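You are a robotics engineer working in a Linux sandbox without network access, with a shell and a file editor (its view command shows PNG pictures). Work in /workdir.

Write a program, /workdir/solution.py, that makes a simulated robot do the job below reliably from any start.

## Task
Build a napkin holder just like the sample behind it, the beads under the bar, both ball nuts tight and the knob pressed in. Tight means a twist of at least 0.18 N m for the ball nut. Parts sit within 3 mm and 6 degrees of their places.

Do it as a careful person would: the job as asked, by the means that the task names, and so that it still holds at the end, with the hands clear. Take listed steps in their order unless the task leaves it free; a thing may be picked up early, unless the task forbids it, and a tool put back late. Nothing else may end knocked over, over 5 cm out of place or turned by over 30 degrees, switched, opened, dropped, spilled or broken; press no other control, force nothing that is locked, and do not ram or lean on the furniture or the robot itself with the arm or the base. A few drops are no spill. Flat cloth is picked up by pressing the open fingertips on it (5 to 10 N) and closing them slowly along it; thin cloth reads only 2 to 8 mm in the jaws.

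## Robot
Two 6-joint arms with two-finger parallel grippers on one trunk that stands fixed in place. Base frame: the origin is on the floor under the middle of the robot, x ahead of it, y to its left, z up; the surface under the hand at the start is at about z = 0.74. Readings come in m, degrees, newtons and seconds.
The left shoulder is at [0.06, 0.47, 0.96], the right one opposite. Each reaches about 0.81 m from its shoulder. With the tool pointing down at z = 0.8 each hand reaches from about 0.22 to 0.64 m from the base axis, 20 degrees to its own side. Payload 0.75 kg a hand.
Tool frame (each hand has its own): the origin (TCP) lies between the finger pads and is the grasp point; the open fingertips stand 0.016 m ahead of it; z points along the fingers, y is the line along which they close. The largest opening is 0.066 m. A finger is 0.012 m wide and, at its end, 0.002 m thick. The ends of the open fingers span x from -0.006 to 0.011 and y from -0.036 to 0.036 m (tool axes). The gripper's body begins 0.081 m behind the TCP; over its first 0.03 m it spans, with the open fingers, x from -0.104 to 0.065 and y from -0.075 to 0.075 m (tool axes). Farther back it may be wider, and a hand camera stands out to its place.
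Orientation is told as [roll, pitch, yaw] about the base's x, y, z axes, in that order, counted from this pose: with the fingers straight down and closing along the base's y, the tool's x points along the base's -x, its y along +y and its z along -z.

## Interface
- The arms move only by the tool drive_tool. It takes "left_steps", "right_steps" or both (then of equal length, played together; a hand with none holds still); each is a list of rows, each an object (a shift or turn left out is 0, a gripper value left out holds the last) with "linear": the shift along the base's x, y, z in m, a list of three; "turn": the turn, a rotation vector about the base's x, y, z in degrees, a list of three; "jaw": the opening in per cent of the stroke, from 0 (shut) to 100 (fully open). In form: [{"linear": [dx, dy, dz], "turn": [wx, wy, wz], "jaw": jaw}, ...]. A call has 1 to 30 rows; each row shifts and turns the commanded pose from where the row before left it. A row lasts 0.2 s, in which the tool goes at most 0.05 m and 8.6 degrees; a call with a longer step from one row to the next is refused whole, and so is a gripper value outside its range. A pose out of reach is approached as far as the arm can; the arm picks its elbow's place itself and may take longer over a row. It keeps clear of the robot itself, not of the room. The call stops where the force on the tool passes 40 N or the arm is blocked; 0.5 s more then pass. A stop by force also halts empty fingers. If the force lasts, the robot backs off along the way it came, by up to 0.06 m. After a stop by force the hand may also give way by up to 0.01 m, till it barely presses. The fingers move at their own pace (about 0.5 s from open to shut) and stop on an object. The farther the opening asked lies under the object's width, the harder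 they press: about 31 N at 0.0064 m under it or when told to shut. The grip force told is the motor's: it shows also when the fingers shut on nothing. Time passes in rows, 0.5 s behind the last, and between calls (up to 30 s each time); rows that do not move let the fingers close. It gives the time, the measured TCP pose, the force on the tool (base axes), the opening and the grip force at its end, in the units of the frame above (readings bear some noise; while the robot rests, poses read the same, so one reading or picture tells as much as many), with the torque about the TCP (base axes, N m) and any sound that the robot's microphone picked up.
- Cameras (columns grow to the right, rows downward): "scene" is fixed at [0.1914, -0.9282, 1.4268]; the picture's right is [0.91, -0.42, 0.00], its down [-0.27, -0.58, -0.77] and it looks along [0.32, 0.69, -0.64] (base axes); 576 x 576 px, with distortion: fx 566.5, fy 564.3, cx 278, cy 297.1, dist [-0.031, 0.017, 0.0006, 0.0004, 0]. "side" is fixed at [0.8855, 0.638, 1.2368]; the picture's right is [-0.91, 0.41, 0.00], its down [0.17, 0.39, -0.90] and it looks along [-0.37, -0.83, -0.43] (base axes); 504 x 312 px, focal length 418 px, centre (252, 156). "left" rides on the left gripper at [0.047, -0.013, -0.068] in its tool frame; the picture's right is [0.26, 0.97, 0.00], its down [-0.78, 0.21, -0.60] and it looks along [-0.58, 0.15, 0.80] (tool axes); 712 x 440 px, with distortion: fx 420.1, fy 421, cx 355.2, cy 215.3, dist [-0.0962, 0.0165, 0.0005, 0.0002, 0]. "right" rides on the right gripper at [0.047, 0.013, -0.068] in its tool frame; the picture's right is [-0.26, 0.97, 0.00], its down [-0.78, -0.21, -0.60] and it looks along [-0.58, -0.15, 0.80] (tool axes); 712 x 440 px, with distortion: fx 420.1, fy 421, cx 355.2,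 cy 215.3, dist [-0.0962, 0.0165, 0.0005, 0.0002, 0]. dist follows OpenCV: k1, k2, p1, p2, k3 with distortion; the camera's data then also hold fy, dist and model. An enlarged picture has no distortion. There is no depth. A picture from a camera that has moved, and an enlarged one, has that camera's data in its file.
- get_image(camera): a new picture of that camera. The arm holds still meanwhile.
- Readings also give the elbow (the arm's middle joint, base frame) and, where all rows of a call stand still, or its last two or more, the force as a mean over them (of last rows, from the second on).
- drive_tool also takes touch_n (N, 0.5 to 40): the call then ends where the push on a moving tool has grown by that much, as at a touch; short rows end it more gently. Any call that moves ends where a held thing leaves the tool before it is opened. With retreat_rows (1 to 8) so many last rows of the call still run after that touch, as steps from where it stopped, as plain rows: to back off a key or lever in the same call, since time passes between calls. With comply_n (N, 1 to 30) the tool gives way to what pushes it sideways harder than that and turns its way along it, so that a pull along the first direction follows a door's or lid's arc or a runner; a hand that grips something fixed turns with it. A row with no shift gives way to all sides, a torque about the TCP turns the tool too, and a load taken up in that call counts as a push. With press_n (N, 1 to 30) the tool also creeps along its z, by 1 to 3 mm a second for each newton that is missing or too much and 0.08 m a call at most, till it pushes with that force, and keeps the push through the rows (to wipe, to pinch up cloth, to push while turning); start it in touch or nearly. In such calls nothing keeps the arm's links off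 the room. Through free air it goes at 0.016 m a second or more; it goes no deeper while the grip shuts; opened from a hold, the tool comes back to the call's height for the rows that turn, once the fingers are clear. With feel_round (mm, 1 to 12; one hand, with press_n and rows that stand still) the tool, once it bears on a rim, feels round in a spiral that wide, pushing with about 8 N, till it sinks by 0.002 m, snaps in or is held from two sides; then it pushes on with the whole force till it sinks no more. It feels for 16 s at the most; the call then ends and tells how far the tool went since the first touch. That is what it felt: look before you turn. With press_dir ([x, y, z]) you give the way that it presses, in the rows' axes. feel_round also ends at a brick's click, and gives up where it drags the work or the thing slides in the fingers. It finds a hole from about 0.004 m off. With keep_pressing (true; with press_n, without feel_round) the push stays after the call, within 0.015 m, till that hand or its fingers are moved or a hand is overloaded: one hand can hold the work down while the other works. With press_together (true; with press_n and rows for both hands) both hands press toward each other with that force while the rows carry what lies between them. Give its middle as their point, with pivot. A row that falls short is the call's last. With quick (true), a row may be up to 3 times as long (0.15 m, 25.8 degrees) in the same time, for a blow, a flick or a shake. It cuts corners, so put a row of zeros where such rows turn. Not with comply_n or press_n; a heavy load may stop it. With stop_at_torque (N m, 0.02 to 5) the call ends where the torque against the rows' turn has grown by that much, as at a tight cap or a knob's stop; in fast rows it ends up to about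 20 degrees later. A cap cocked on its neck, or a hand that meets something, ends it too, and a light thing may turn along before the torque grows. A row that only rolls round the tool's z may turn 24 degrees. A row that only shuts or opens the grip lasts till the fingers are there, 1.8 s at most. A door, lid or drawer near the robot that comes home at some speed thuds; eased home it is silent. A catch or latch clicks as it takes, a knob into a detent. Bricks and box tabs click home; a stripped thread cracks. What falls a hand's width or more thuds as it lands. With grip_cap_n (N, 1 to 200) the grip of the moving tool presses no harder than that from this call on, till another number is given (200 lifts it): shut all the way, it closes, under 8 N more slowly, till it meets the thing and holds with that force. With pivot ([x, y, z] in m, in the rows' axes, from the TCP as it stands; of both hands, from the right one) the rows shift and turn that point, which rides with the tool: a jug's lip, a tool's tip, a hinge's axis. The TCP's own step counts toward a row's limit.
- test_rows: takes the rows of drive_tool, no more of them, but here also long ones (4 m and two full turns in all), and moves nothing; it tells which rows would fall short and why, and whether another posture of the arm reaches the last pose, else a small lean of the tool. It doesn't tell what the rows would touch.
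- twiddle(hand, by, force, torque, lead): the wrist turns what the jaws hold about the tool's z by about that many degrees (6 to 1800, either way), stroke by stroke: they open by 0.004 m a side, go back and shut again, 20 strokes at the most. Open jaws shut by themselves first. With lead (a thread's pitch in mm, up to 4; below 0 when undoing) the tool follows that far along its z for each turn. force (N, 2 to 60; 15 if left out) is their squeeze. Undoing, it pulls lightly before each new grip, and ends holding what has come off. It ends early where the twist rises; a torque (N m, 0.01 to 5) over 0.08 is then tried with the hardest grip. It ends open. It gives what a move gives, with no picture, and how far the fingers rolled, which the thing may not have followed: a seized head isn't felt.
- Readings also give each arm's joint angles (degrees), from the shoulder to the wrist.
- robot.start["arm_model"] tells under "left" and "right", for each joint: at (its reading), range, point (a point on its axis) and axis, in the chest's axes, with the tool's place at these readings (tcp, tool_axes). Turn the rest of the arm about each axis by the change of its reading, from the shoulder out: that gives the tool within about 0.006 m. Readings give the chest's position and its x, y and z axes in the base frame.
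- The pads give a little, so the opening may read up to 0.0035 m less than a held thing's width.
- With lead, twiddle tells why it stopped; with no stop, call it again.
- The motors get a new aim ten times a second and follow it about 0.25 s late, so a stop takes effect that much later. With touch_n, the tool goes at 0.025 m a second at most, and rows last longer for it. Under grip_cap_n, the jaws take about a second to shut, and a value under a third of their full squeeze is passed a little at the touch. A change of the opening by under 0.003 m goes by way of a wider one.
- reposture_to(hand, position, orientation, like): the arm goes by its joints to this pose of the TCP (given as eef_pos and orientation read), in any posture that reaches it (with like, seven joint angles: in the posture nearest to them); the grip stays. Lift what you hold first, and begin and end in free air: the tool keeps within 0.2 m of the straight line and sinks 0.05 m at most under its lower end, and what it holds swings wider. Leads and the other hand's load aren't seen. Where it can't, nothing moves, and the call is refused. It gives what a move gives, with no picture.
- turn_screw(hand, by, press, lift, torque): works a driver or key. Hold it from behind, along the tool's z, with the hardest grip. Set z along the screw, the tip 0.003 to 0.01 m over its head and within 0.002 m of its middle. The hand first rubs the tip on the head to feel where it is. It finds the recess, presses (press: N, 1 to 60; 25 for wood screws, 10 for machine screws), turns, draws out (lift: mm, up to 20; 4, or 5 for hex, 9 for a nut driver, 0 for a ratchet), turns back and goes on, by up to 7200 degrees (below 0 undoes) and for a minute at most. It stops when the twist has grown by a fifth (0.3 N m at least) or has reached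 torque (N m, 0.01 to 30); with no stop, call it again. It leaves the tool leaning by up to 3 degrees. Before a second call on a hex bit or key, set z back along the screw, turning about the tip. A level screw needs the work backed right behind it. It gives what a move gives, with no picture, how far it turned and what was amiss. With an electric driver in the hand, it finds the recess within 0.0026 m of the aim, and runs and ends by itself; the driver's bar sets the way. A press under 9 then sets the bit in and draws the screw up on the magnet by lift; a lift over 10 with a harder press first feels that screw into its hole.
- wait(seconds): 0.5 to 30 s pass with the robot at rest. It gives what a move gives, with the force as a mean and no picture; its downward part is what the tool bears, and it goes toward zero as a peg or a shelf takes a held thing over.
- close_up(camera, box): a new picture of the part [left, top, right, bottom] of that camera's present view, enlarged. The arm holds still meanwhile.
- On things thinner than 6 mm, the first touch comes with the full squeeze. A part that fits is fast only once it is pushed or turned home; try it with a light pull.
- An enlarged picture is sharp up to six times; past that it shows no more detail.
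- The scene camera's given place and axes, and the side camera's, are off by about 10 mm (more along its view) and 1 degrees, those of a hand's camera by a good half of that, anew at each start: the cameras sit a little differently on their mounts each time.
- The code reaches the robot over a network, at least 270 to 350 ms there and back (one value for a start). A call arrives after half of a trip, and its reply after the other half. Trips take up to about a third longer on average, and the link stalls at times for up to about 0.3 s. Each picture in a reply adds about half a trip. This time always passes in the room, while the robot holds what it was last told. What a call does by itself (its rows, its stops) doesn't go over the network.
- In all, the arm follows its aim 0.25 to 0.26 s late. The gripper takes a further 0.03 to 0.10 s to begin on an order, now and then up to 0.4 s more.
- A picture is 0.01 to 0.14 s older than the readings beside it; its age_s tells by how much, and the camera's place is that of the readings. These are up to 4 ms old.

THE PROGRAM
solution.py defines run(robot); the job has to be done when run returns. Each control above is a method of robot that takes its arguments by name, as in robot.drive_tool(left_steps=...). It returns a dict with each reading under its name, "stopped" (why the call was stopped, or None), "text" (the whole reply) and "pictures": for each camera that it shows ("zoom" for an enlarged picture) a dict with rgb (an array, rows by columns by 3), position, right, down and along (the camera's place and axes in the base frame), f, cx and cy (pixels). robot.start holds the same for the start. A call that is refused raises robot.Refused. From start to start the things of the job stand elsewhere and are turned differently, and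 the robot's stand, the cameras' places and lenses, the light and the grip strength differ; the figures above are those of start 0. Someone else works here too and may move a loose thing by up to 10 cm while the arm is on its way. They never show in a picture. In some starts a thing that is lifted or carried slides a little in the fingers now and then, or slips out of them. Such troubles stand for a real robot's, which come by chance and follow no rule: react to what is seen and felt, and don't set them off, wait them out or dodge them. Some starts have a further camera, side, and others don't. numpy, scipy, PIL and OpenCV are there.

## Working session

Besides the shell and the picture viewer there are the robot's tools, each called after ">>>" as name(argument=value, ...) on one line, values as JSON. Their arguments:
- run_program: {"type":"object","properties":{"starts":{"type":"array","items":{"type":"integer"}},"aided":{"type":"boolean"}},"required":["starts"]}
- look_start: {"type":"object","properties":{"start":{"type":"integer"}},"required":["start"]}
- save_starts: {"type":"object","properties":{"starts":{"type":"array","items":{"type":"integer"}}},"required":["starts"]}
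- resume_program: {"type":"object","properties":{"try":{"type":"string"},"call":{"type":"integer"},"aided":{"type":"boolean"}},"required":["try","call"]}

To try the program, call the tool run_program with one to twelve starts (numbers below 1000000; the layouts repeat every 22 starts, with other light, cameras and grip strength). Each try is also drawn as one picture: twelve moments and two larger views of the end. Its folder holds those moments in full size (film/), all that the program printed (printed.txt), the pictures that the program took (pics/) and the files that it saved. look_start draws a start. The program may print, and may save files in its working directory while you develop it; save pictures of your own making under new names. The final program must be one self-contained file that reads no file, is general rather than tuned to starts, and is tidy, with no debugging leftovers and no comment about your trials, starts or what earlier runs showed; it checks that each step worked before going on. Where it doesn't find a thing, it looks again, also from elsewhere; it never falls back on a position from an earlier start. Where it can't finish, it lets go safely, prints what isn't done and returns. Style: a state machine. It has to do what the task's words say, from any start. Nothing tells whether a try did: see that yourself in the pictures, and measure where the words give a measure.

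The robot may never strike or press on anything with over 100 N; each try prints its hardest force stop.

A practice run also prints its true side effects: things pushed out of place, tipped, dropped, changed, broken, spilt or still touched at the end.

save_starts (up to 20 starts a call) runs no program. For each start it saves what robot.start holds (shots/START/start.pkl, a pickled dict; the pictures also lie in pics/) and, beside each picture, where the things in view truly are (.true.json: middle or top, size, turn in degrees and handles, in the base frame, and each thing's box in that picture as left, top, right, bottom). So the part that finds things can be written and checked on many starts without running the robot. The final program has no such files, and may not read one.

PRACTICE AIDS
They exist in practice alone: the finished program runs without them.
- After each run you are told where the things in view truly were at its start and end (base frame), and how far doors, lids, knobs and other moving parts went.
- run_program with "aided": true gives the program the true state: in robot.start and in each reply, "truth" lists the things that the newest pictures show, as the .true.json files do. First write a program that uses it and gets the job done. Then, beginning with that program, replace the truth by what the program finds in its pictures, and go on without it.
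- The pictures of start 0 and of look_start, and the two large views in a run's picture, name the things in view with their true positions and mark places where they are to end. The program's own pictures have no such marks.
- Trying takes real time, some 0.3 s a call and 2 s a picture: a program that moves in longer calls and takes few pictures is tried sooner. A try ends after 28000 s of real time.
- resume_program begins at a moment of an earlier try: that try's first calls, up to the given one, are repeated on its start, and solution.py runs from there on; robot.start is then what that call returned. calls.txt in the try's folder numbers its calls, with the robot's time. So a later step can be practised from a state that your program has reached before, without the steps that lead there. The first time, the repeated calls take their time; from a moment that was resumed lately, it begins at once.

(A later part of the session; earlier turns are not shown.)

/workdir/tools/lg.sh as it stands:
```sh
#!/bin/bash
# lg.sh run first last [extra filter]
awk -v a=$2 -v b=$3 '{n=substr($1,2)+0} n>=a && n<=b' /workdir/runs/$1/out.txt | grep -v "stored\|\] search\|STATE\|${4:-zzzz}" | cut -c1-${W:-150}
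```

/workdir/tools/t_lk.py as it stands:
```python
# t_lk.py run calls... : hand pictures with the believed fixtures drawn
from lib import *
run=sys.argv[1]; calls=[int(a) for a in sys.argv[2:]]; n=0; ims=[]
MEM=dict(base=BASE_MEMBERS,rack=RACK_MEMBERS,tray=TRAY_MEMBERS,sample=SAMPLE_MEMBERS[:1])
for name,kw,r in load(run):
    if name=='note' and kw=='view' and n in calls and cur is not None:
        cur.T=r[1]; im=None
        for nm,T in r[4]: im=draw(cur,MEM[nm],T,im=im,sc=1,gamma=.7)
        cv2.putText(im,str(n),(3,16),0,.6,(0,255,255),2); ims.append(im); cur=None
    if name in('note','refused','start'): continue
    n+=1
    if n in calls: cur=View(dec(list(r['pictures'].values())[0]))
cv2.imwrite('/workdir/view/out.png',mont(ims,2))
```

View /workdir/view/out.png

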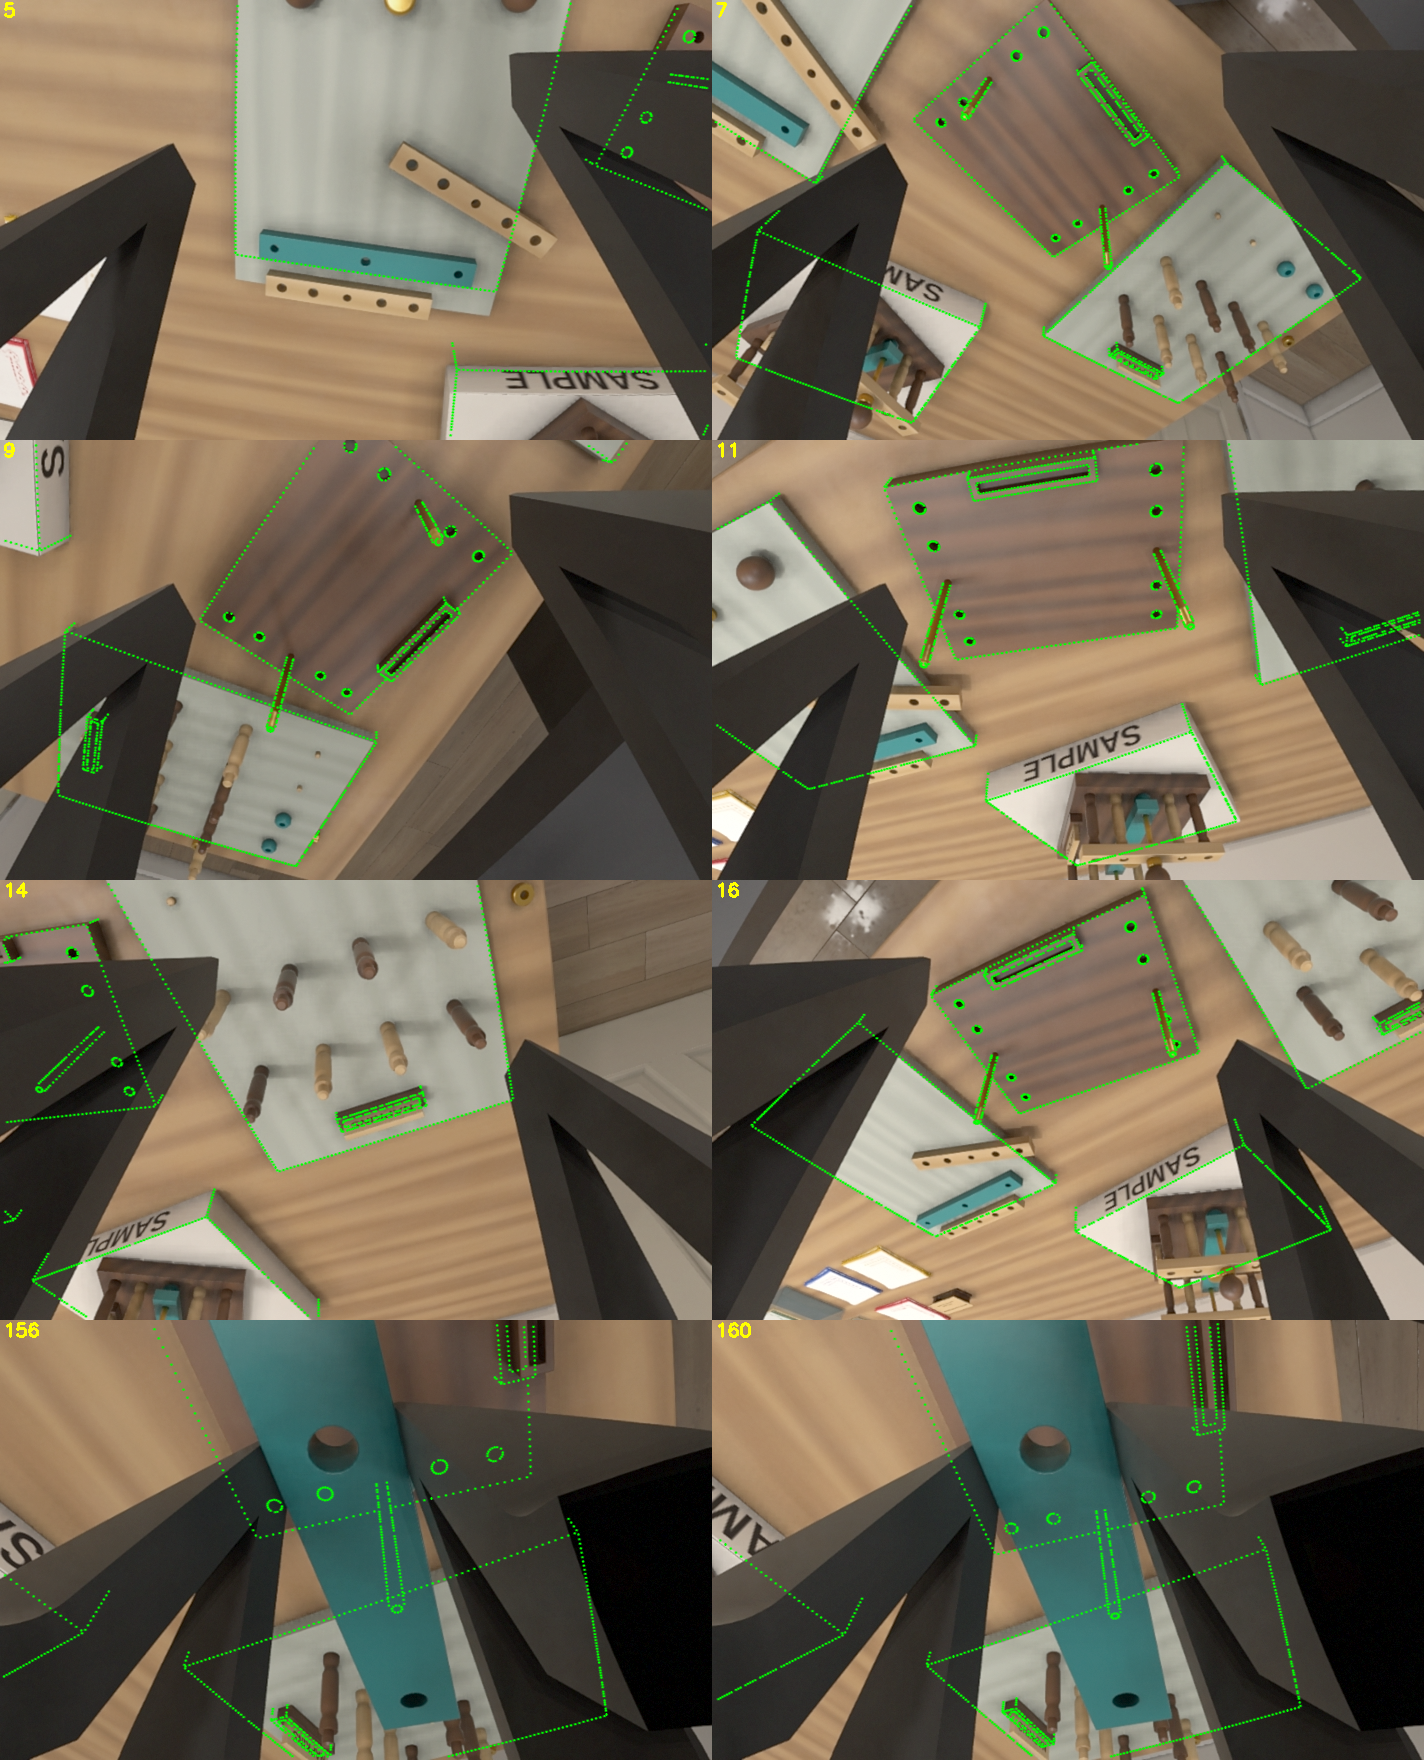

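```bash
cd /workdir; for r in runs/029_* runs/030_*; do echo -n "${r: -4} "; awk '/CASTS/{exit} /look/' $r/out.txt | sed -E 's/\[[0-9]+\] look (right|left)//; s/ ([a-z]+) [01]\.[0-9]+\/[0-9]+\// \1:/g; s/base:/b/g; s/rack:/r/g; s/tray:/t/g' | tr '\n' '|'; echo; done; echo; for r in runs/030_*; do echo -n "${r: -4} shifted $(grep -c shifted $r/out.txt) loosened $(grep -c loosened $r/out.txt) retries "; grep -E "\] (MOVE|settle|  settle)" $r/out.txt | grep -c "settle [4-7]"; done
```

```text
4400  b1 t2| b1 r4 t1| b4 r5| b1 t1| b2 r4| b2 r1 t0| b1 t1| b1 r1 t1|
4401  b0 t1| b2 r3 t0| b1 r0| b1 t0| r4| b15 t1| b3 t1| b2 t1|
4402  b3 t1| b1 r7 t1| b1 r1| b1 r4 t1| b2 r2| b1 r0 t0| b1 t1| b1 r1 t0|
4404  b1 t0| b0 r3| b1 r1| b1 t1| r3| b1 t0| b1 t1| b1 t0|
4406  b0 t1| b1 r5 t0| b0 r0| b1 t0| b2 r16| loosened b33 r19 t7| b2 t1| b11|
4408  b2 t5| b6 r5| b5 r2| b2 t1| r2| b2 r7 t1| b1 t0| b2 r3|
4409  t3| b1 r2| b1 r4| b0 r6| b0 r6| b3 r6 t4| b4 t3| b1 r6|
4410  t3| b0 r6| b1 r1| b2 t0| b4 r1| b2 r0 t1| b1 t0| b1 r0 t0|
4411  t3| b1 r0| b1 r3| b1| b3 r3| b0 r0 t0| b0 t0| b0 r0|
4412  t0| b1 r1| b1 r0| b0 r1 t0| b0 r0| b1 r1 t0| b0 t0| b1 r0|
4413  t4| b21 r8| b3 r1| b4| b1 r2| b3 r2 t3| b1 t0| b1 r2|
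4417  b1 t1| b2 r4| b2 r0| b1 shifted r0| b5 loosened r5| b1 r1 t0| b0 t0| b0 r4|
6600  b1 t2| b0 r4 t0| b2 r5| b1 t0| b1 r5| b2 r1 t1| b0 t1| b1 r4|
6603  b2 t18| b15 r8| b15 r1| b8 r14 t6| b1 r2| b2 r1 t7| b0 t3| b0 r-1 t2|
6605  t2| b0 r3 t0| b1 r1| b0 t0| b3 r9| b8 r1 t3| b4 t2| b1 r3 t1|
6607  t2| b1 r3 t1| b2 r1| b2 t0| b3 r9| b1 r2 t1| b2 t1| b1 r1 t1|
6608  t1| b0 r1 t1| b1 r4| b1| b2 r1| b1 shifted r1 t0| b1 t0| b2|
6612  t1| b1 r2| b1 r0| b1 t0| b1 r1| b2 r1 t0| b2 t0| b1 r0|
6614  t1| b1 r4| b1 r2| b1 t1| b1 r1| b2 r0 t0| b1 t1| b1 r0|
6615  t6| b17 r9| loosened b8 r26| shifted b14 t6| b2 r4| b10 r4 t11| b1 t2| b3 t2|
6616  b4 t2| b1 r3 t0| b1 r3| b1 t0| b4 r1| b3 t0| b1 t0| b2 t1|
6618  t1| b2 r5 t1| b1 r3| b2 r2 t1| b6 r3| b2 r0 t0| b1 t0| b1 r1|
6620  b1 t0| b1 t0| b0 r1| b1 t0| b5 r1| b1 r0 t1| b1 t1| b1 t0|
6621  t3| b1 r7 t0| b1 r4| b4 t0| b2 r2| b1 r2 t1| b1 t0| b1 r2|

6600 shifted 0 loosened 0 retries 15
6603 shifted 1 loosened 0 retries 27
6605 shifted 0 loosened 1 retries 22
6607 shifted 2 loosened 1 retries 13
6608 shifted 1 loosened 0 retries 20
6612 shifted 0 loosened 3 retries 16
6614 shifted 0 loosened 1 retries 12
6615 shifted 22 loosened 21 retries 35
6616 shifted 0 loosened 1 retries 13
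6618 shifted 0 loosened 0 retries 7
6620 shifted 1 loosened 1 retries 21
6621 shifted 0 loosened 2 retries 11
```

```bash
cd /workdir; grep -B12 "TROUBLE" runs/030_start6616/out.txt | grep -v "STATE\|\] go" | cut -c1-130; echo; grep -E "TROUBLE|MOVE (name|pale)|PULLS|LOOSEN|DRAG|NO ROUTE" runs/030_start6612/out.txt | cut -c1-120
```

```text
[178] grip 11.6 32.4 [-0.83  1.54 -1.9   0.1  -0.    0.17] [-1.8  1.4  1.3]
[179] lift [-0.16  0.6  18.79  0.    0.01  0.01] [ 0.4 -0.5 -3.3]
[181] look left
[181] hold pale spindle [(0.82, 78)] [ 0.11  0.05 -0.9   0.13 -0.04 -0.01]
[183] look left
[185] look left
[187] look left
[187] TROUBLE the rack is not where it was
--
[189] MOVE pale spindle left 0.0/5.4 False [0.35 0.19 1.  ] [0.42 0.07 0.79]
[191] look left
[191] hold pale spindle [(0.84, 81)] [ 0.    0.01 -0.19 -0.06 -0.2   0.01]
[193] look left
[195] look left
[197] look left
[197] TROUBLE the rack is not where it was

[75] PULLS [1, 1, 1, 1, 1, 1, 1] [-33.47 -76.08   0.     0.     0.    10.3 ]
[86] PULLS [1, 0, 0] [ -0.3  -29.82   0.     0.     0.     6.9 ]
[96] PULLS [0, 0] [  9.24 -24.42   0.     0.     0.     3.48]
[106] LOOSEN collar [ 0.57 -0.03  0.74] [ 0. -0.  1.] None
[106] PULLS [0, 0, 0, 0, 0, 0, 0, 0, 1, 1, 1, 0] [43.46 20.76  0.    0.    0.   34.57]
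[116] PULLS [0, 0, 0, 1, 1, 1] [ 7.52  1.02  0.    0.    0.   19.81]
[126] PULLS [1, 1, 1] [-10.81  -9.82   0.     0.     0.     6.02]
[136] LOOSEN collar [ 0.57 -0.03  0.74] [ 0. -0.  1.] None
[136] DRAG right 1.3/12.0 [-27.    46.77   0.  ]
[138] TROUBLE a collar is not where it was
[194] LOOSEN collar [ 0.57 -0.04  0.74] [0. 0. 1.] 2.059
[400] MOVE pale spindle left 0.2/5.2 False [0.54 0.28 0.79] [0.46 0.   0.79]
[420] MOVE pale spindle right 0.9/0.9 True [0.46 0.   0.79] [ 0.49 -0.18  0.79]
[446] MOVE pale spindle left 0.2/5.4 False [0.54 0.12 0.79] [ 0.44 -0.01  0.79]
[471] MOVE pale spindle left 0.2/6.2 False [0.61 0.23 0.79] [0.46 0.   0.79]
[491] MOVE pale spindle right 0.9/1.3 True [0.46 0.   0.79] [ 0.54 -0.14  0.79]
[500] TROUBLE the fingers did not get down beside the pale spindle
[514] MOVE pale spindle right 1.7/1.9 True [0.46 0.   0.79] [ 0.54 -0.14  0.79]
[612] MOVE pale spindle left 1.5/2.2 True [0.61 0.17 0.79] [ 0.39 -0.05  0.79]
[653] MOVE name plate left 7.2/20.8 True [0.68 0.2  0.77] [ 0.52 -0.05  0.78]
[684] TROUBLE the left hand cannot get there
[686] MOVE name plate left 0.0/20.7 False [ 0.37 -0.    0.96] [0.5  0.27 0.77]
[693] MOVE name plate left 4.0/17.5 True [0.5  0.27 0.77] [ 0.52 -0.05  0.78]
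[810] TROUBLE the name plate does not go in
[812] MOVE name plate left 0.0/8.2 False [ 0.4  -0.03  0.98] [0.44 0.14 0.77]
[819] MOVE name plate left 1.3/3.8 True [0.44 0.13 0.77] [ 0.52 -0.05  0.78]
[871] TROUBLE the name plate is not in its place
[885] MOVE name plate left 4.7/7.2 True [ 0.5  -0.04  0.77] [ 0.52 -0.05  0.78]
[887] TROUBLE a name plate is not where it was
[901] MOVE name plate left 4.6/7.0 True [ 0.5  -0.04  0.77] [ 0.52 -0.05  0.78]
```

```bash
cd /workdir; W=150 tools/lg.sh 030_start6612 653 730 "\] go " | head -60; echo ...; W=150 tools/lg.sh 030_start6612 812 935 "\] go \|settle\|^.* look left$" | head -90
```

```text
[653] look left base 0.93/556/1
[653] inspect pale spindle 0.87 0.87/134 [-0.21  0.11  0.16  0.16 -0.26  0.  ]
[653] CHECK pale spindle 0.2
[653] MOVE name plate left 7.2/20.8 True [0.68 0.2  0.77] [ 0.52 -0.05  0.78]
[656] look left rack 0.84/156/2
[656] refind name plate 0.95 0.96/68 [ 0.34 -0.68  0.08 -0.02  0.06 -0.15]
[659]   settle 2 [0.8  0.11 2.19] [ 0.06 -0.47  0.05]
[661] down [ 0.52 -0.38 -0.96 -0.21  0.05 -0.04] [0.  0.3 1.4]
[662] grip 8.4 3.8 [-0.97  0.72 -3.44 -0.09  0.36 -0.15] [-4.9  0.3  3.9]
[663] lift [-5.59  3.54  2.13  0.4   2.48  0.21] [-0.5 -0.6 -6.6]
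[666] look left base 0.97/574/1
[666] hold name plate [(0.38, 32), (0.78, 52)] [ 5.39 -0.65  6.18  0.49  8.47  0.93]
[668] look left base 0.80/261/5
[668] hold name plate [(0.49, 51), (0.51, 50), (0.51, 51)] [ 0.16 -0.1  -0.24  0.29 -1.02 -0.55]
[673]   settle 5 [ 0.15 -0.23  0.47] [-0.21 -0.16 -0.1 ]
[674] sink [ 2.72 -2.72  7.4 ] [-2.8  2.6  8.7] 0.0
[677] look left base 0.84/328/2
[677] hold name plate [(0.12, 54), (0.2, 49), (0.0, 0)] [-3.85 -0.61  1.08  2.78 -2.09 -2.65]
[679]   settle 2 [ 0.24 -0.58 -0.14] [ 0.14 -0.09 -0.02]
[680] sink [ 2.16 -1.84  7.85] [-2.4  1.8  9.6] 0.0
[683] look left base 0.82/339/1
[683] hold name plate [(0.2, 53), (0.7, 35)] [-5.81 -2.09  0.12  2.38 16.55  3.34]
[684]   ! left the left hand cannot get there {} [ 3.5 -4.2  1.5] w 4.8
[684] TROUBLE the left hand cannot get there
[686] look left base 0.87/716/6 tray 0.95/87/1
[686] MOVE name plate left 0.0/20.7 False [ 0.37 -0.    0.96] [0.5  0.27 0.77]
[688] look left base 0.90/438/1 rack 0.87/192/19
[688] hold name plate [(0.34, 31), (0.94, 54)] [ 8.92  2.98  3.05 -3.33 -9.   -4.13]
[689]   settle 0 [-1.38  0.48 -0.19] [-0.18  0.15  0.19]
[690] down [ 0.1   0.01 -0.04  0.   -0.   -0.04] [-0.5  0.7  3.6]
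[693] MOVE name plate left 4.0/17.5 True [0.5  0.27 0.77] [ 0.52 -0.05  0.78]
[696] look left base 0.84/297/1 loosened rack 0.86/205/1
[696] refind name plate 0.97 0.97/114 [-0.14  0.41  0.03  0.23  0.36  0.17]
[700]   settle 3 [-0.02  0.04 -0.02] [-0.01  0.07 -0.02]
[701] down [ 0.01  0.09 -0.69  0.04 -0.03 -0.02] [0.6 0.3 1.6]
[702] grip 4.6 33.5 [-0.16 -0.24 -1.09 -0.07  0.08  0.08] [2.1 0.  1.9]
[703] lift [ 0.2  -0.45 20.78 -0.28  0.34  0.1 ] [-0.5 -0.7 -2.8]
[705] look left base 0.94/442/3
[705] hold name plate [(0.86, 36)] [-0.17 -0.06 -0.2   0.36 -0.25  0.04]
[707] look left base 0.81/267/4
[707] hold name plate [(0.25, 37), (0.25, 36), (0.58, 13)] [-19.52   1.27   6.79   0.69  -7.    -4.37]
[712]   settle 5 [-0.22 -0.09 -1.43] [ 0.2   0.09 -0.1 ]
[713] sink [ 1.77 -0.22  1.52] [-0.9  1.7  3.7] 0.0
[714] sink [ 2.48 -1.74  1.02] [-0.7  0.   4.7] 0.0
[715] sink [ 2.92 -2.35 -0.31] [-2.4  1.6  8. ] 0.0
[718] look left base 0.37/271/-1
[718] hold name plate [(0.24, 19), (0.47, 15), (0.0, 0)] [ 2.73  2.82 -2.85 -3.68  0.91 -1.39]
[720] look left loosened base 0.90/411/5
[724]   settle 3 [ 0.48  0.28 -0.52] [0.1  0.12 0.09]
[725] sink [-0.11 -0.88  2.22] [ 0.9 -1.3  4.1] 0.0
[726] sink [ 0.53 -1.58 -0.59] [-1.   0.8  6. ] 0.0
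[727] sink [ 1.25 -2.11 -0.38] [-0.5  0.5 10.7] 2.5
[730] look left base 0.86/258/22
[730] hold name plate [(0.45, 22), (0.43, 26), (0.42, 27)] [ 1.6   0.36  0.9  -0.06  1.24 -0.05]
...
[812] look left base 0.88/635/2 rack 0.99/79/2
[812] MOVE name plate left 0.0/8.2 False [ 0.4  -0.03  0.98] [0.44 0.14 0.77]
[814] look left base 0.56/86/0 rack 0.98/86/0
[814] hold name plate [(0.29, 16), (0.85, 39)] [17.41  0.22 -1.07  1.87  5.64 -0.5 ]
[816] down [-0.93 -1.18  0.23 -0.13  0.23 -0.23] [-1.2  0.3  4.2]
[819] MOVE name plate left 1.3/3.8 True [0.44 0.13 0.77] [ 0.52 -0.05  0.78]
[822] look left base 0.87/324/2 rack 0.99/76/2
[822] refind name plate 0.89 0.92/107 [-2.39  2.05 -0.22 -0.5   0.17 -2.24]
[829] down [ 1.93 -0.46  0.22 -0.14 -0.24 -0.14] [0.7 0.  2.2]
[830] centred [-1.25  1.71 -1.35  0.16  0.37  0.14] y 1.0 [ 4.1 -2.2 -1.9]
[831] grip 4.9 33.1 [-1.36  2.36 -0.87  0.33  0.28 -0.11] [ 1.9 -1.   0.1]
[832] lift [ 1.02  0.05 23.71  0.17 -0.16 -0.38] [-0.8  0.7 -1.9]
[834] look left base 0.95/313/13
[834] hold name plate [(0.95, 28)] [ 0.11  0.07 -0.04 -0.02  0.12 -0.05]
[836] look left base 0.81/189/8
[836] hold name plate [(0.28, 31), (0.59, 25), (0.3, 29)] [-9.15 -0.67  1.62  4.01 -4.24 -1.63]
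[842] sink [-0.51 -0.3  -0.43] [ 3.  -4.2  0.3] 0.0
[843] sink [-0.58 -0.31 -1.6 ] [ 2.9 -5.1  3.4] 2.5
[844] sink [-0.64 -0.33 -1.61] [ 4.2 -5.8  3.7] 5.0
[845] sink [-0.84 -0.53 -1.62] [ 2.3 -4.   5.7] 7.5
[848] look left base 0.81/205/7
[848] hold name plate [(0.44, 18), (0.57, 16), (0.77, 15)] [-14.97   0.11  17.41   0.47  -0.96  -0.56]
[852] sink [ 1.38 -0.65  2.9 ] [ 1.8 -2.   0.9] 0.0
[853] sink [ 2.16 -1.76  1.04] [ 0.2 -0.6  2. ] 0.0
[854] sink [ 2.03 -1.86 -3.85] [ 0.7 -2.1  1.2] 0.0
[856] in [ 2.35 -1.13  0.27 -0.47 -0.6  -0.23] [ 0.4 -1.   1.3]
[856] before [479.93  -2.11 811.11]
[857] push [476.29   0.45 801.84] [ 4.3 -4.7 11.5]
[861] look left base 0.86/260/4
[861] inspect name plate 0.01 0.05/8 [-0.   -0.03 -0.07  0.12  0.01 -0.02]
[864] look left base 0.89/647/9 rack 0.97/106/0 tray 0.96/135/1
[864] inspect name plate 0.64 0.69/75 [ 1.23 -1.28 -0.7   4.33  5.69 -1.12]
[864] CHECK name plate -0.7
[867] look right base 0.81/556/1 rack 0.94/226/0
[867] inspect name plate 0.64 0.67/89 [-0.17 -1.17 -4.57  3.79  0.2  -0.5 ]
[867] CHECK name plate -4.6
[869] look right base 0.86/558/1 rack 0.89/237/0
[869] inspect name plate 0.66 0.69/74 [-0.38 -0.87 -8.71  2.95 -0.64 -0.25]
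[869] CHECK name plate -8.7
[871] look right base 0.86/685/1
[871] inspect name plate 0.65 0.67/83 [ 0.5   0.93 -6.86 -2.46  1.44  0.37]
[871] CHECK name plate -6.9
[871] TROUBLE the name plate is not in its place
[885] confirm base 0.84/1120 [-0.46 -2.08 -1.58 -0.11  0.05  0.08]
[885] confirm rack 0.98/339 [ 0.07 -1.89 -2.92  0.08  0.07 -0.02]
[885] confirm tray 0.95/238 [-0.29  0.2  -0.48  0.08  0.1  -0.05]
[885] review dark spindle 0.87 0.93/104
[885] review pale spindle 0.90 0.90/99
[885] review pale spindle 0.95 0.95/90
[885] review dark spindle 0.96 0.97/76
[885] review dark spindle 0.84 0.99/97
[885] review pale spindle 0.90 0.90/97
[885] review pale spindle 0.86 0.86/87
[885] review dark spindle 0.89 0.91/96
[885] MOVE name plate left 4.7/7.2 True [ 0.5  -0.04  0.77] [ 0.52 -0.05  0.78]
[887] look left base 0.86/431/4
[887] refind name plate 0.71 0.72/29 [ 0.97  1.55 -0.02 -0.19  0.02 -2.68]
[887]   other 0.70 0.70 0.71/26 [-13.96  16.32   0.25  -0.11  -0.02  -2.5 ]
[887] TROUBLE a name plate is not where it was
[901] confirm base 0.85/1124 [ 0.21 -1.69 -1.31 -0.12  0.09 -0.03]
[901] confirm rack 0.98/339 [ 0.03 -1.49 -2.45  0.08  0.06 -0.02]
[901] confirm tray 0.95/238 [-0.14  0.1  -0.35  0.07  0.09 -0.04]
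[901] review dark spindle 0.89 0.93/101
[901] review pale spindle 0.90 0.90/102
[901] review pale spindle 0.92 0.92/88
[901] review dark spindle 0.95 0.95/80
[901] review dark spindle 0.84 0.99/100
[901] review pale spindle 0.89 0.89/97
[901] review pale spindle 0.85 0.86/87
[901] review dark spindle 0.86 0.89/98
[901] MOVE name plate left 4.6/7.0 True [ 0.5  -0.04  0.77] [ 0.52 -0.05  0.78]
[903] look left base 0.86/431/9
[906] look left base 0.83/670/5 rack 0.96/128/0 tray 0.96/136/0
[906] refind name plate 0.55 0.64/82 [ 1.45 -0.11  0.09  0.23 -1.06 -2.46]
[906]   other 0.84 0.88 0.89/111 [  1.55   9.36  11.4    0.15  -0.13 -11.78]
[910] look left base 0.89/308/1
[910] refind name plate 0.80 0.83/85 [-0.99  2.79 -0.01 -1.63 -0.65  2.66]
[910]   other 0.91 0.52 0.53/39 [-9.55  3.17  0.04 -0.27  0.13  4.73]
[913] look left base 0.89/385/1
[913] refind name plate 0.83 0.84/90 [-1.24 -0.42  0.04  1.02  0.86 -1.42]
[918] down [-0.14 -0.46 -0.15  0.07 -0.05 -0.22] [ 0.2 -0.9  2.1]
[919] grip 4.8 32.6 [ 1.55  1.02 -0.58 -0.15  0.1   0.09] [ 0.  -0.5  3.4]
[920] lift [ 0.74  1.59 16.04  0.24  0.68  0.21] [-0.1 -0.2 -2.6]
[922] look left base 0.95/357/3
[922] hold name plate [(0.82, 33)] [ 0.54 -0.41  1.04  0.05  3.03  1.3 ]
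[924] look left base 0.79/219/1
[924] hold name plate [(0.62, 38), (0.55, 38), (0.6, 37)] [ 1.21 -0.06  0.05  0.99  0.45  0.58]
[930] sink [ 3.06 -1.13  4.8 ] [ 0.5 -1.6  4.4] 0.0
[931] sink [ 3.73 -2.22 -0.01] [-1.1 -0.7  4.8] 0.0
[932] sink [ 3.1  -2.03 -2.62] [-2.4  3.1  5.9] 2.5
```

```bash
cd /workdir; W=150 tools/lg.sh 030_start6616 168 215 | head -50; cd tools; python3 t_lk.py 030_start6616 181 183 185 187
```

```text
[169] look right base 0.88/128/1
[169] inspect pale spindle 0.74 0.87/90 [ 0.21  0.02 -0.51  0.19  0.59 -0.  ]
[169] CHECK pale spindle -0.5
[169] MOVE pale spindle left 0.0/5.4 False [0.48 0.18 0.79] [0.42 0.07 0.79]
[169] go right [ 0.26 -0.57  1.05] room 14 2 1
[170] go left [0.47 0.2  0.86] room 15 1 1
[172] look left rack 0.79/121/1
[172] refind pale spindle 0.86 0.86/109 [ 0.01 -0.4   0.05  0.11  0.1  -0.  ]
[175]   settle 2 [-0.41  0.2   0.5 ] [ 0.09  0.07 -0.09]
[176]   settle 0 [-0.26 -0.24 -0.5 ] [ 0.13  0.16 -0.17]
[177] down [-0.54  1.01 -1.79 -0.01 -0.05  0.24] [0.1 0.3 1.1]
[178] grip 11.6 32.4 [-0.83  1.54 -1.9   0.1  -0.    0.17] [-1.8  1.4  1.3]
[179] lift [-0.16  0.6  18.79  0.    0.01  0.01] [ 0.4 -0.5 -3.3]
[179] go left [0.42 0.07 0.81] room 35 5 4
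[181] look left
[181] hold pale spindle [(0.82, 78)] [ 0.11  0.05 -0.9   0.13 -0.04 -0.01]
[181] go left [0.42 0.07 0.86] room 26 1 1
[183] look left
[183] go left [0.42 0.08 0.86] room 43 1 1
[185] look left
[185] go left [0.42 0.08 0.89] room 30 1 1
[187] look left
[187] TROUBLE the rack is not where it was
[187] go left [0.35 0.19 1.02] room 43 1 1
[189] look left rack 1.00/75/4
[189] MOVE pale spindle left 0.0/5.4 False [0.35 0.19 1.  ] [0.42 0.07 0.79]
[189] go left [0.42 0.07 0.81] room 26 1 2
[191] look left
[191] hold pale spindle [(0.84, 81)] [ 0.    0.01 -0.19 -0.06 -0.2   0.01]
[191] go left [0.42 0.07 0.86] room 25 1 1
[193] look left
[193] go left [0.42 0.08 0.86] room 43 1 1
[195] look left
[195] go left [0.42 0.07 0.93] room 41 1 1
[197] look left
[197] TROUBLE the rack is not where it was
[197] go left [0.35 0.19 1.02] room 80 1 1
[199] look left rack 1.00/76/0
[199] MOVE pale spindle left 0.0/5.4 False [0.35 0.19 1.01] [0.42 0.07 0.79]
[199] go left [0.42 0.07 0.81] room 24 1 2
[201] look left
[201] hold pale spindle [(0.84, 82)] [ 0.23 -0.04 -0.28  0.    0.03  0.01]
[201] go left [0.42 0.07 0.89] room 25 1 1
[203] look left rack 0.62/104/1
[203] go left [0.42 0.07 0.83] room 33 1 1
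[206] look left
[206] hold pale spindle [(0.86, 82)] [ 0.13 -0.02 -0.05  0.03  0.14  0.  ]
[208]   settle 2 [ 0.54 -0.22  1.23] [-0.11 -0.06  0.06]
[209] sink [ 0.61 -0.69 -0.04] [-0.6  0.   3.5] 0.0
[210] sink [-0.25  1.54 -4.53] [-1.2  2.5  1.5] 2.5
```

View /workdir/view/out.png

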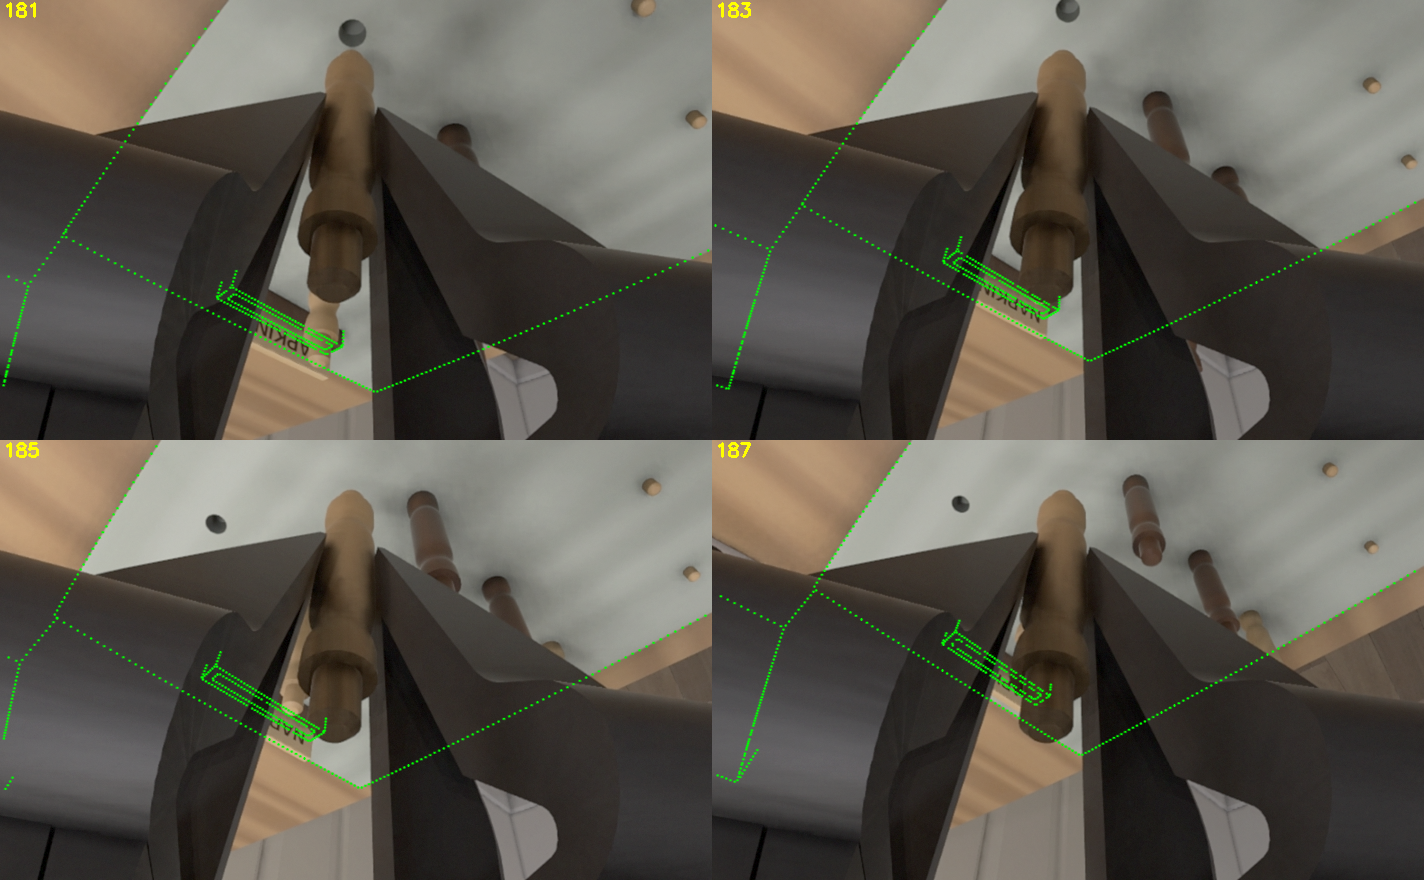

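```bash
cd /workdir; ls; wc -l src/*.py; cat tools/build.sh; diff -r src bak/src_030 && echo same
```

```text
bak
exp
pics
runs
shots
solution.py
src
start0
tools
view
   171 src/a_geometry.py
   489 src/b_vision.py
   128 src/c_shapes.py
    73 src/d_calibration.py
   153 src/dev_log.py
   250 src/e_arm.py
   155 src/f_kit.py
   206 src/g_world.py
   126 src/h_finding.py
   318 src/i_eyes.py
   365 src/j_planner.py
   491 src/k_hands.py
   338 src/l_job.py
  3263 total
#!/bin/bash
# build.sh [dev file]: without an argument, the final program
cd /workdir
if [ -z "$1" ]; then cat src/[a-z]_*.py | grep -v "#dbg$" > solution.py; else cat src/[a-z]_*.py src/dev_log.py "$@" > solution.py; fi
python3 -c "import ast;ast.parse(open('/workdir/solution.py').read())"
same
```

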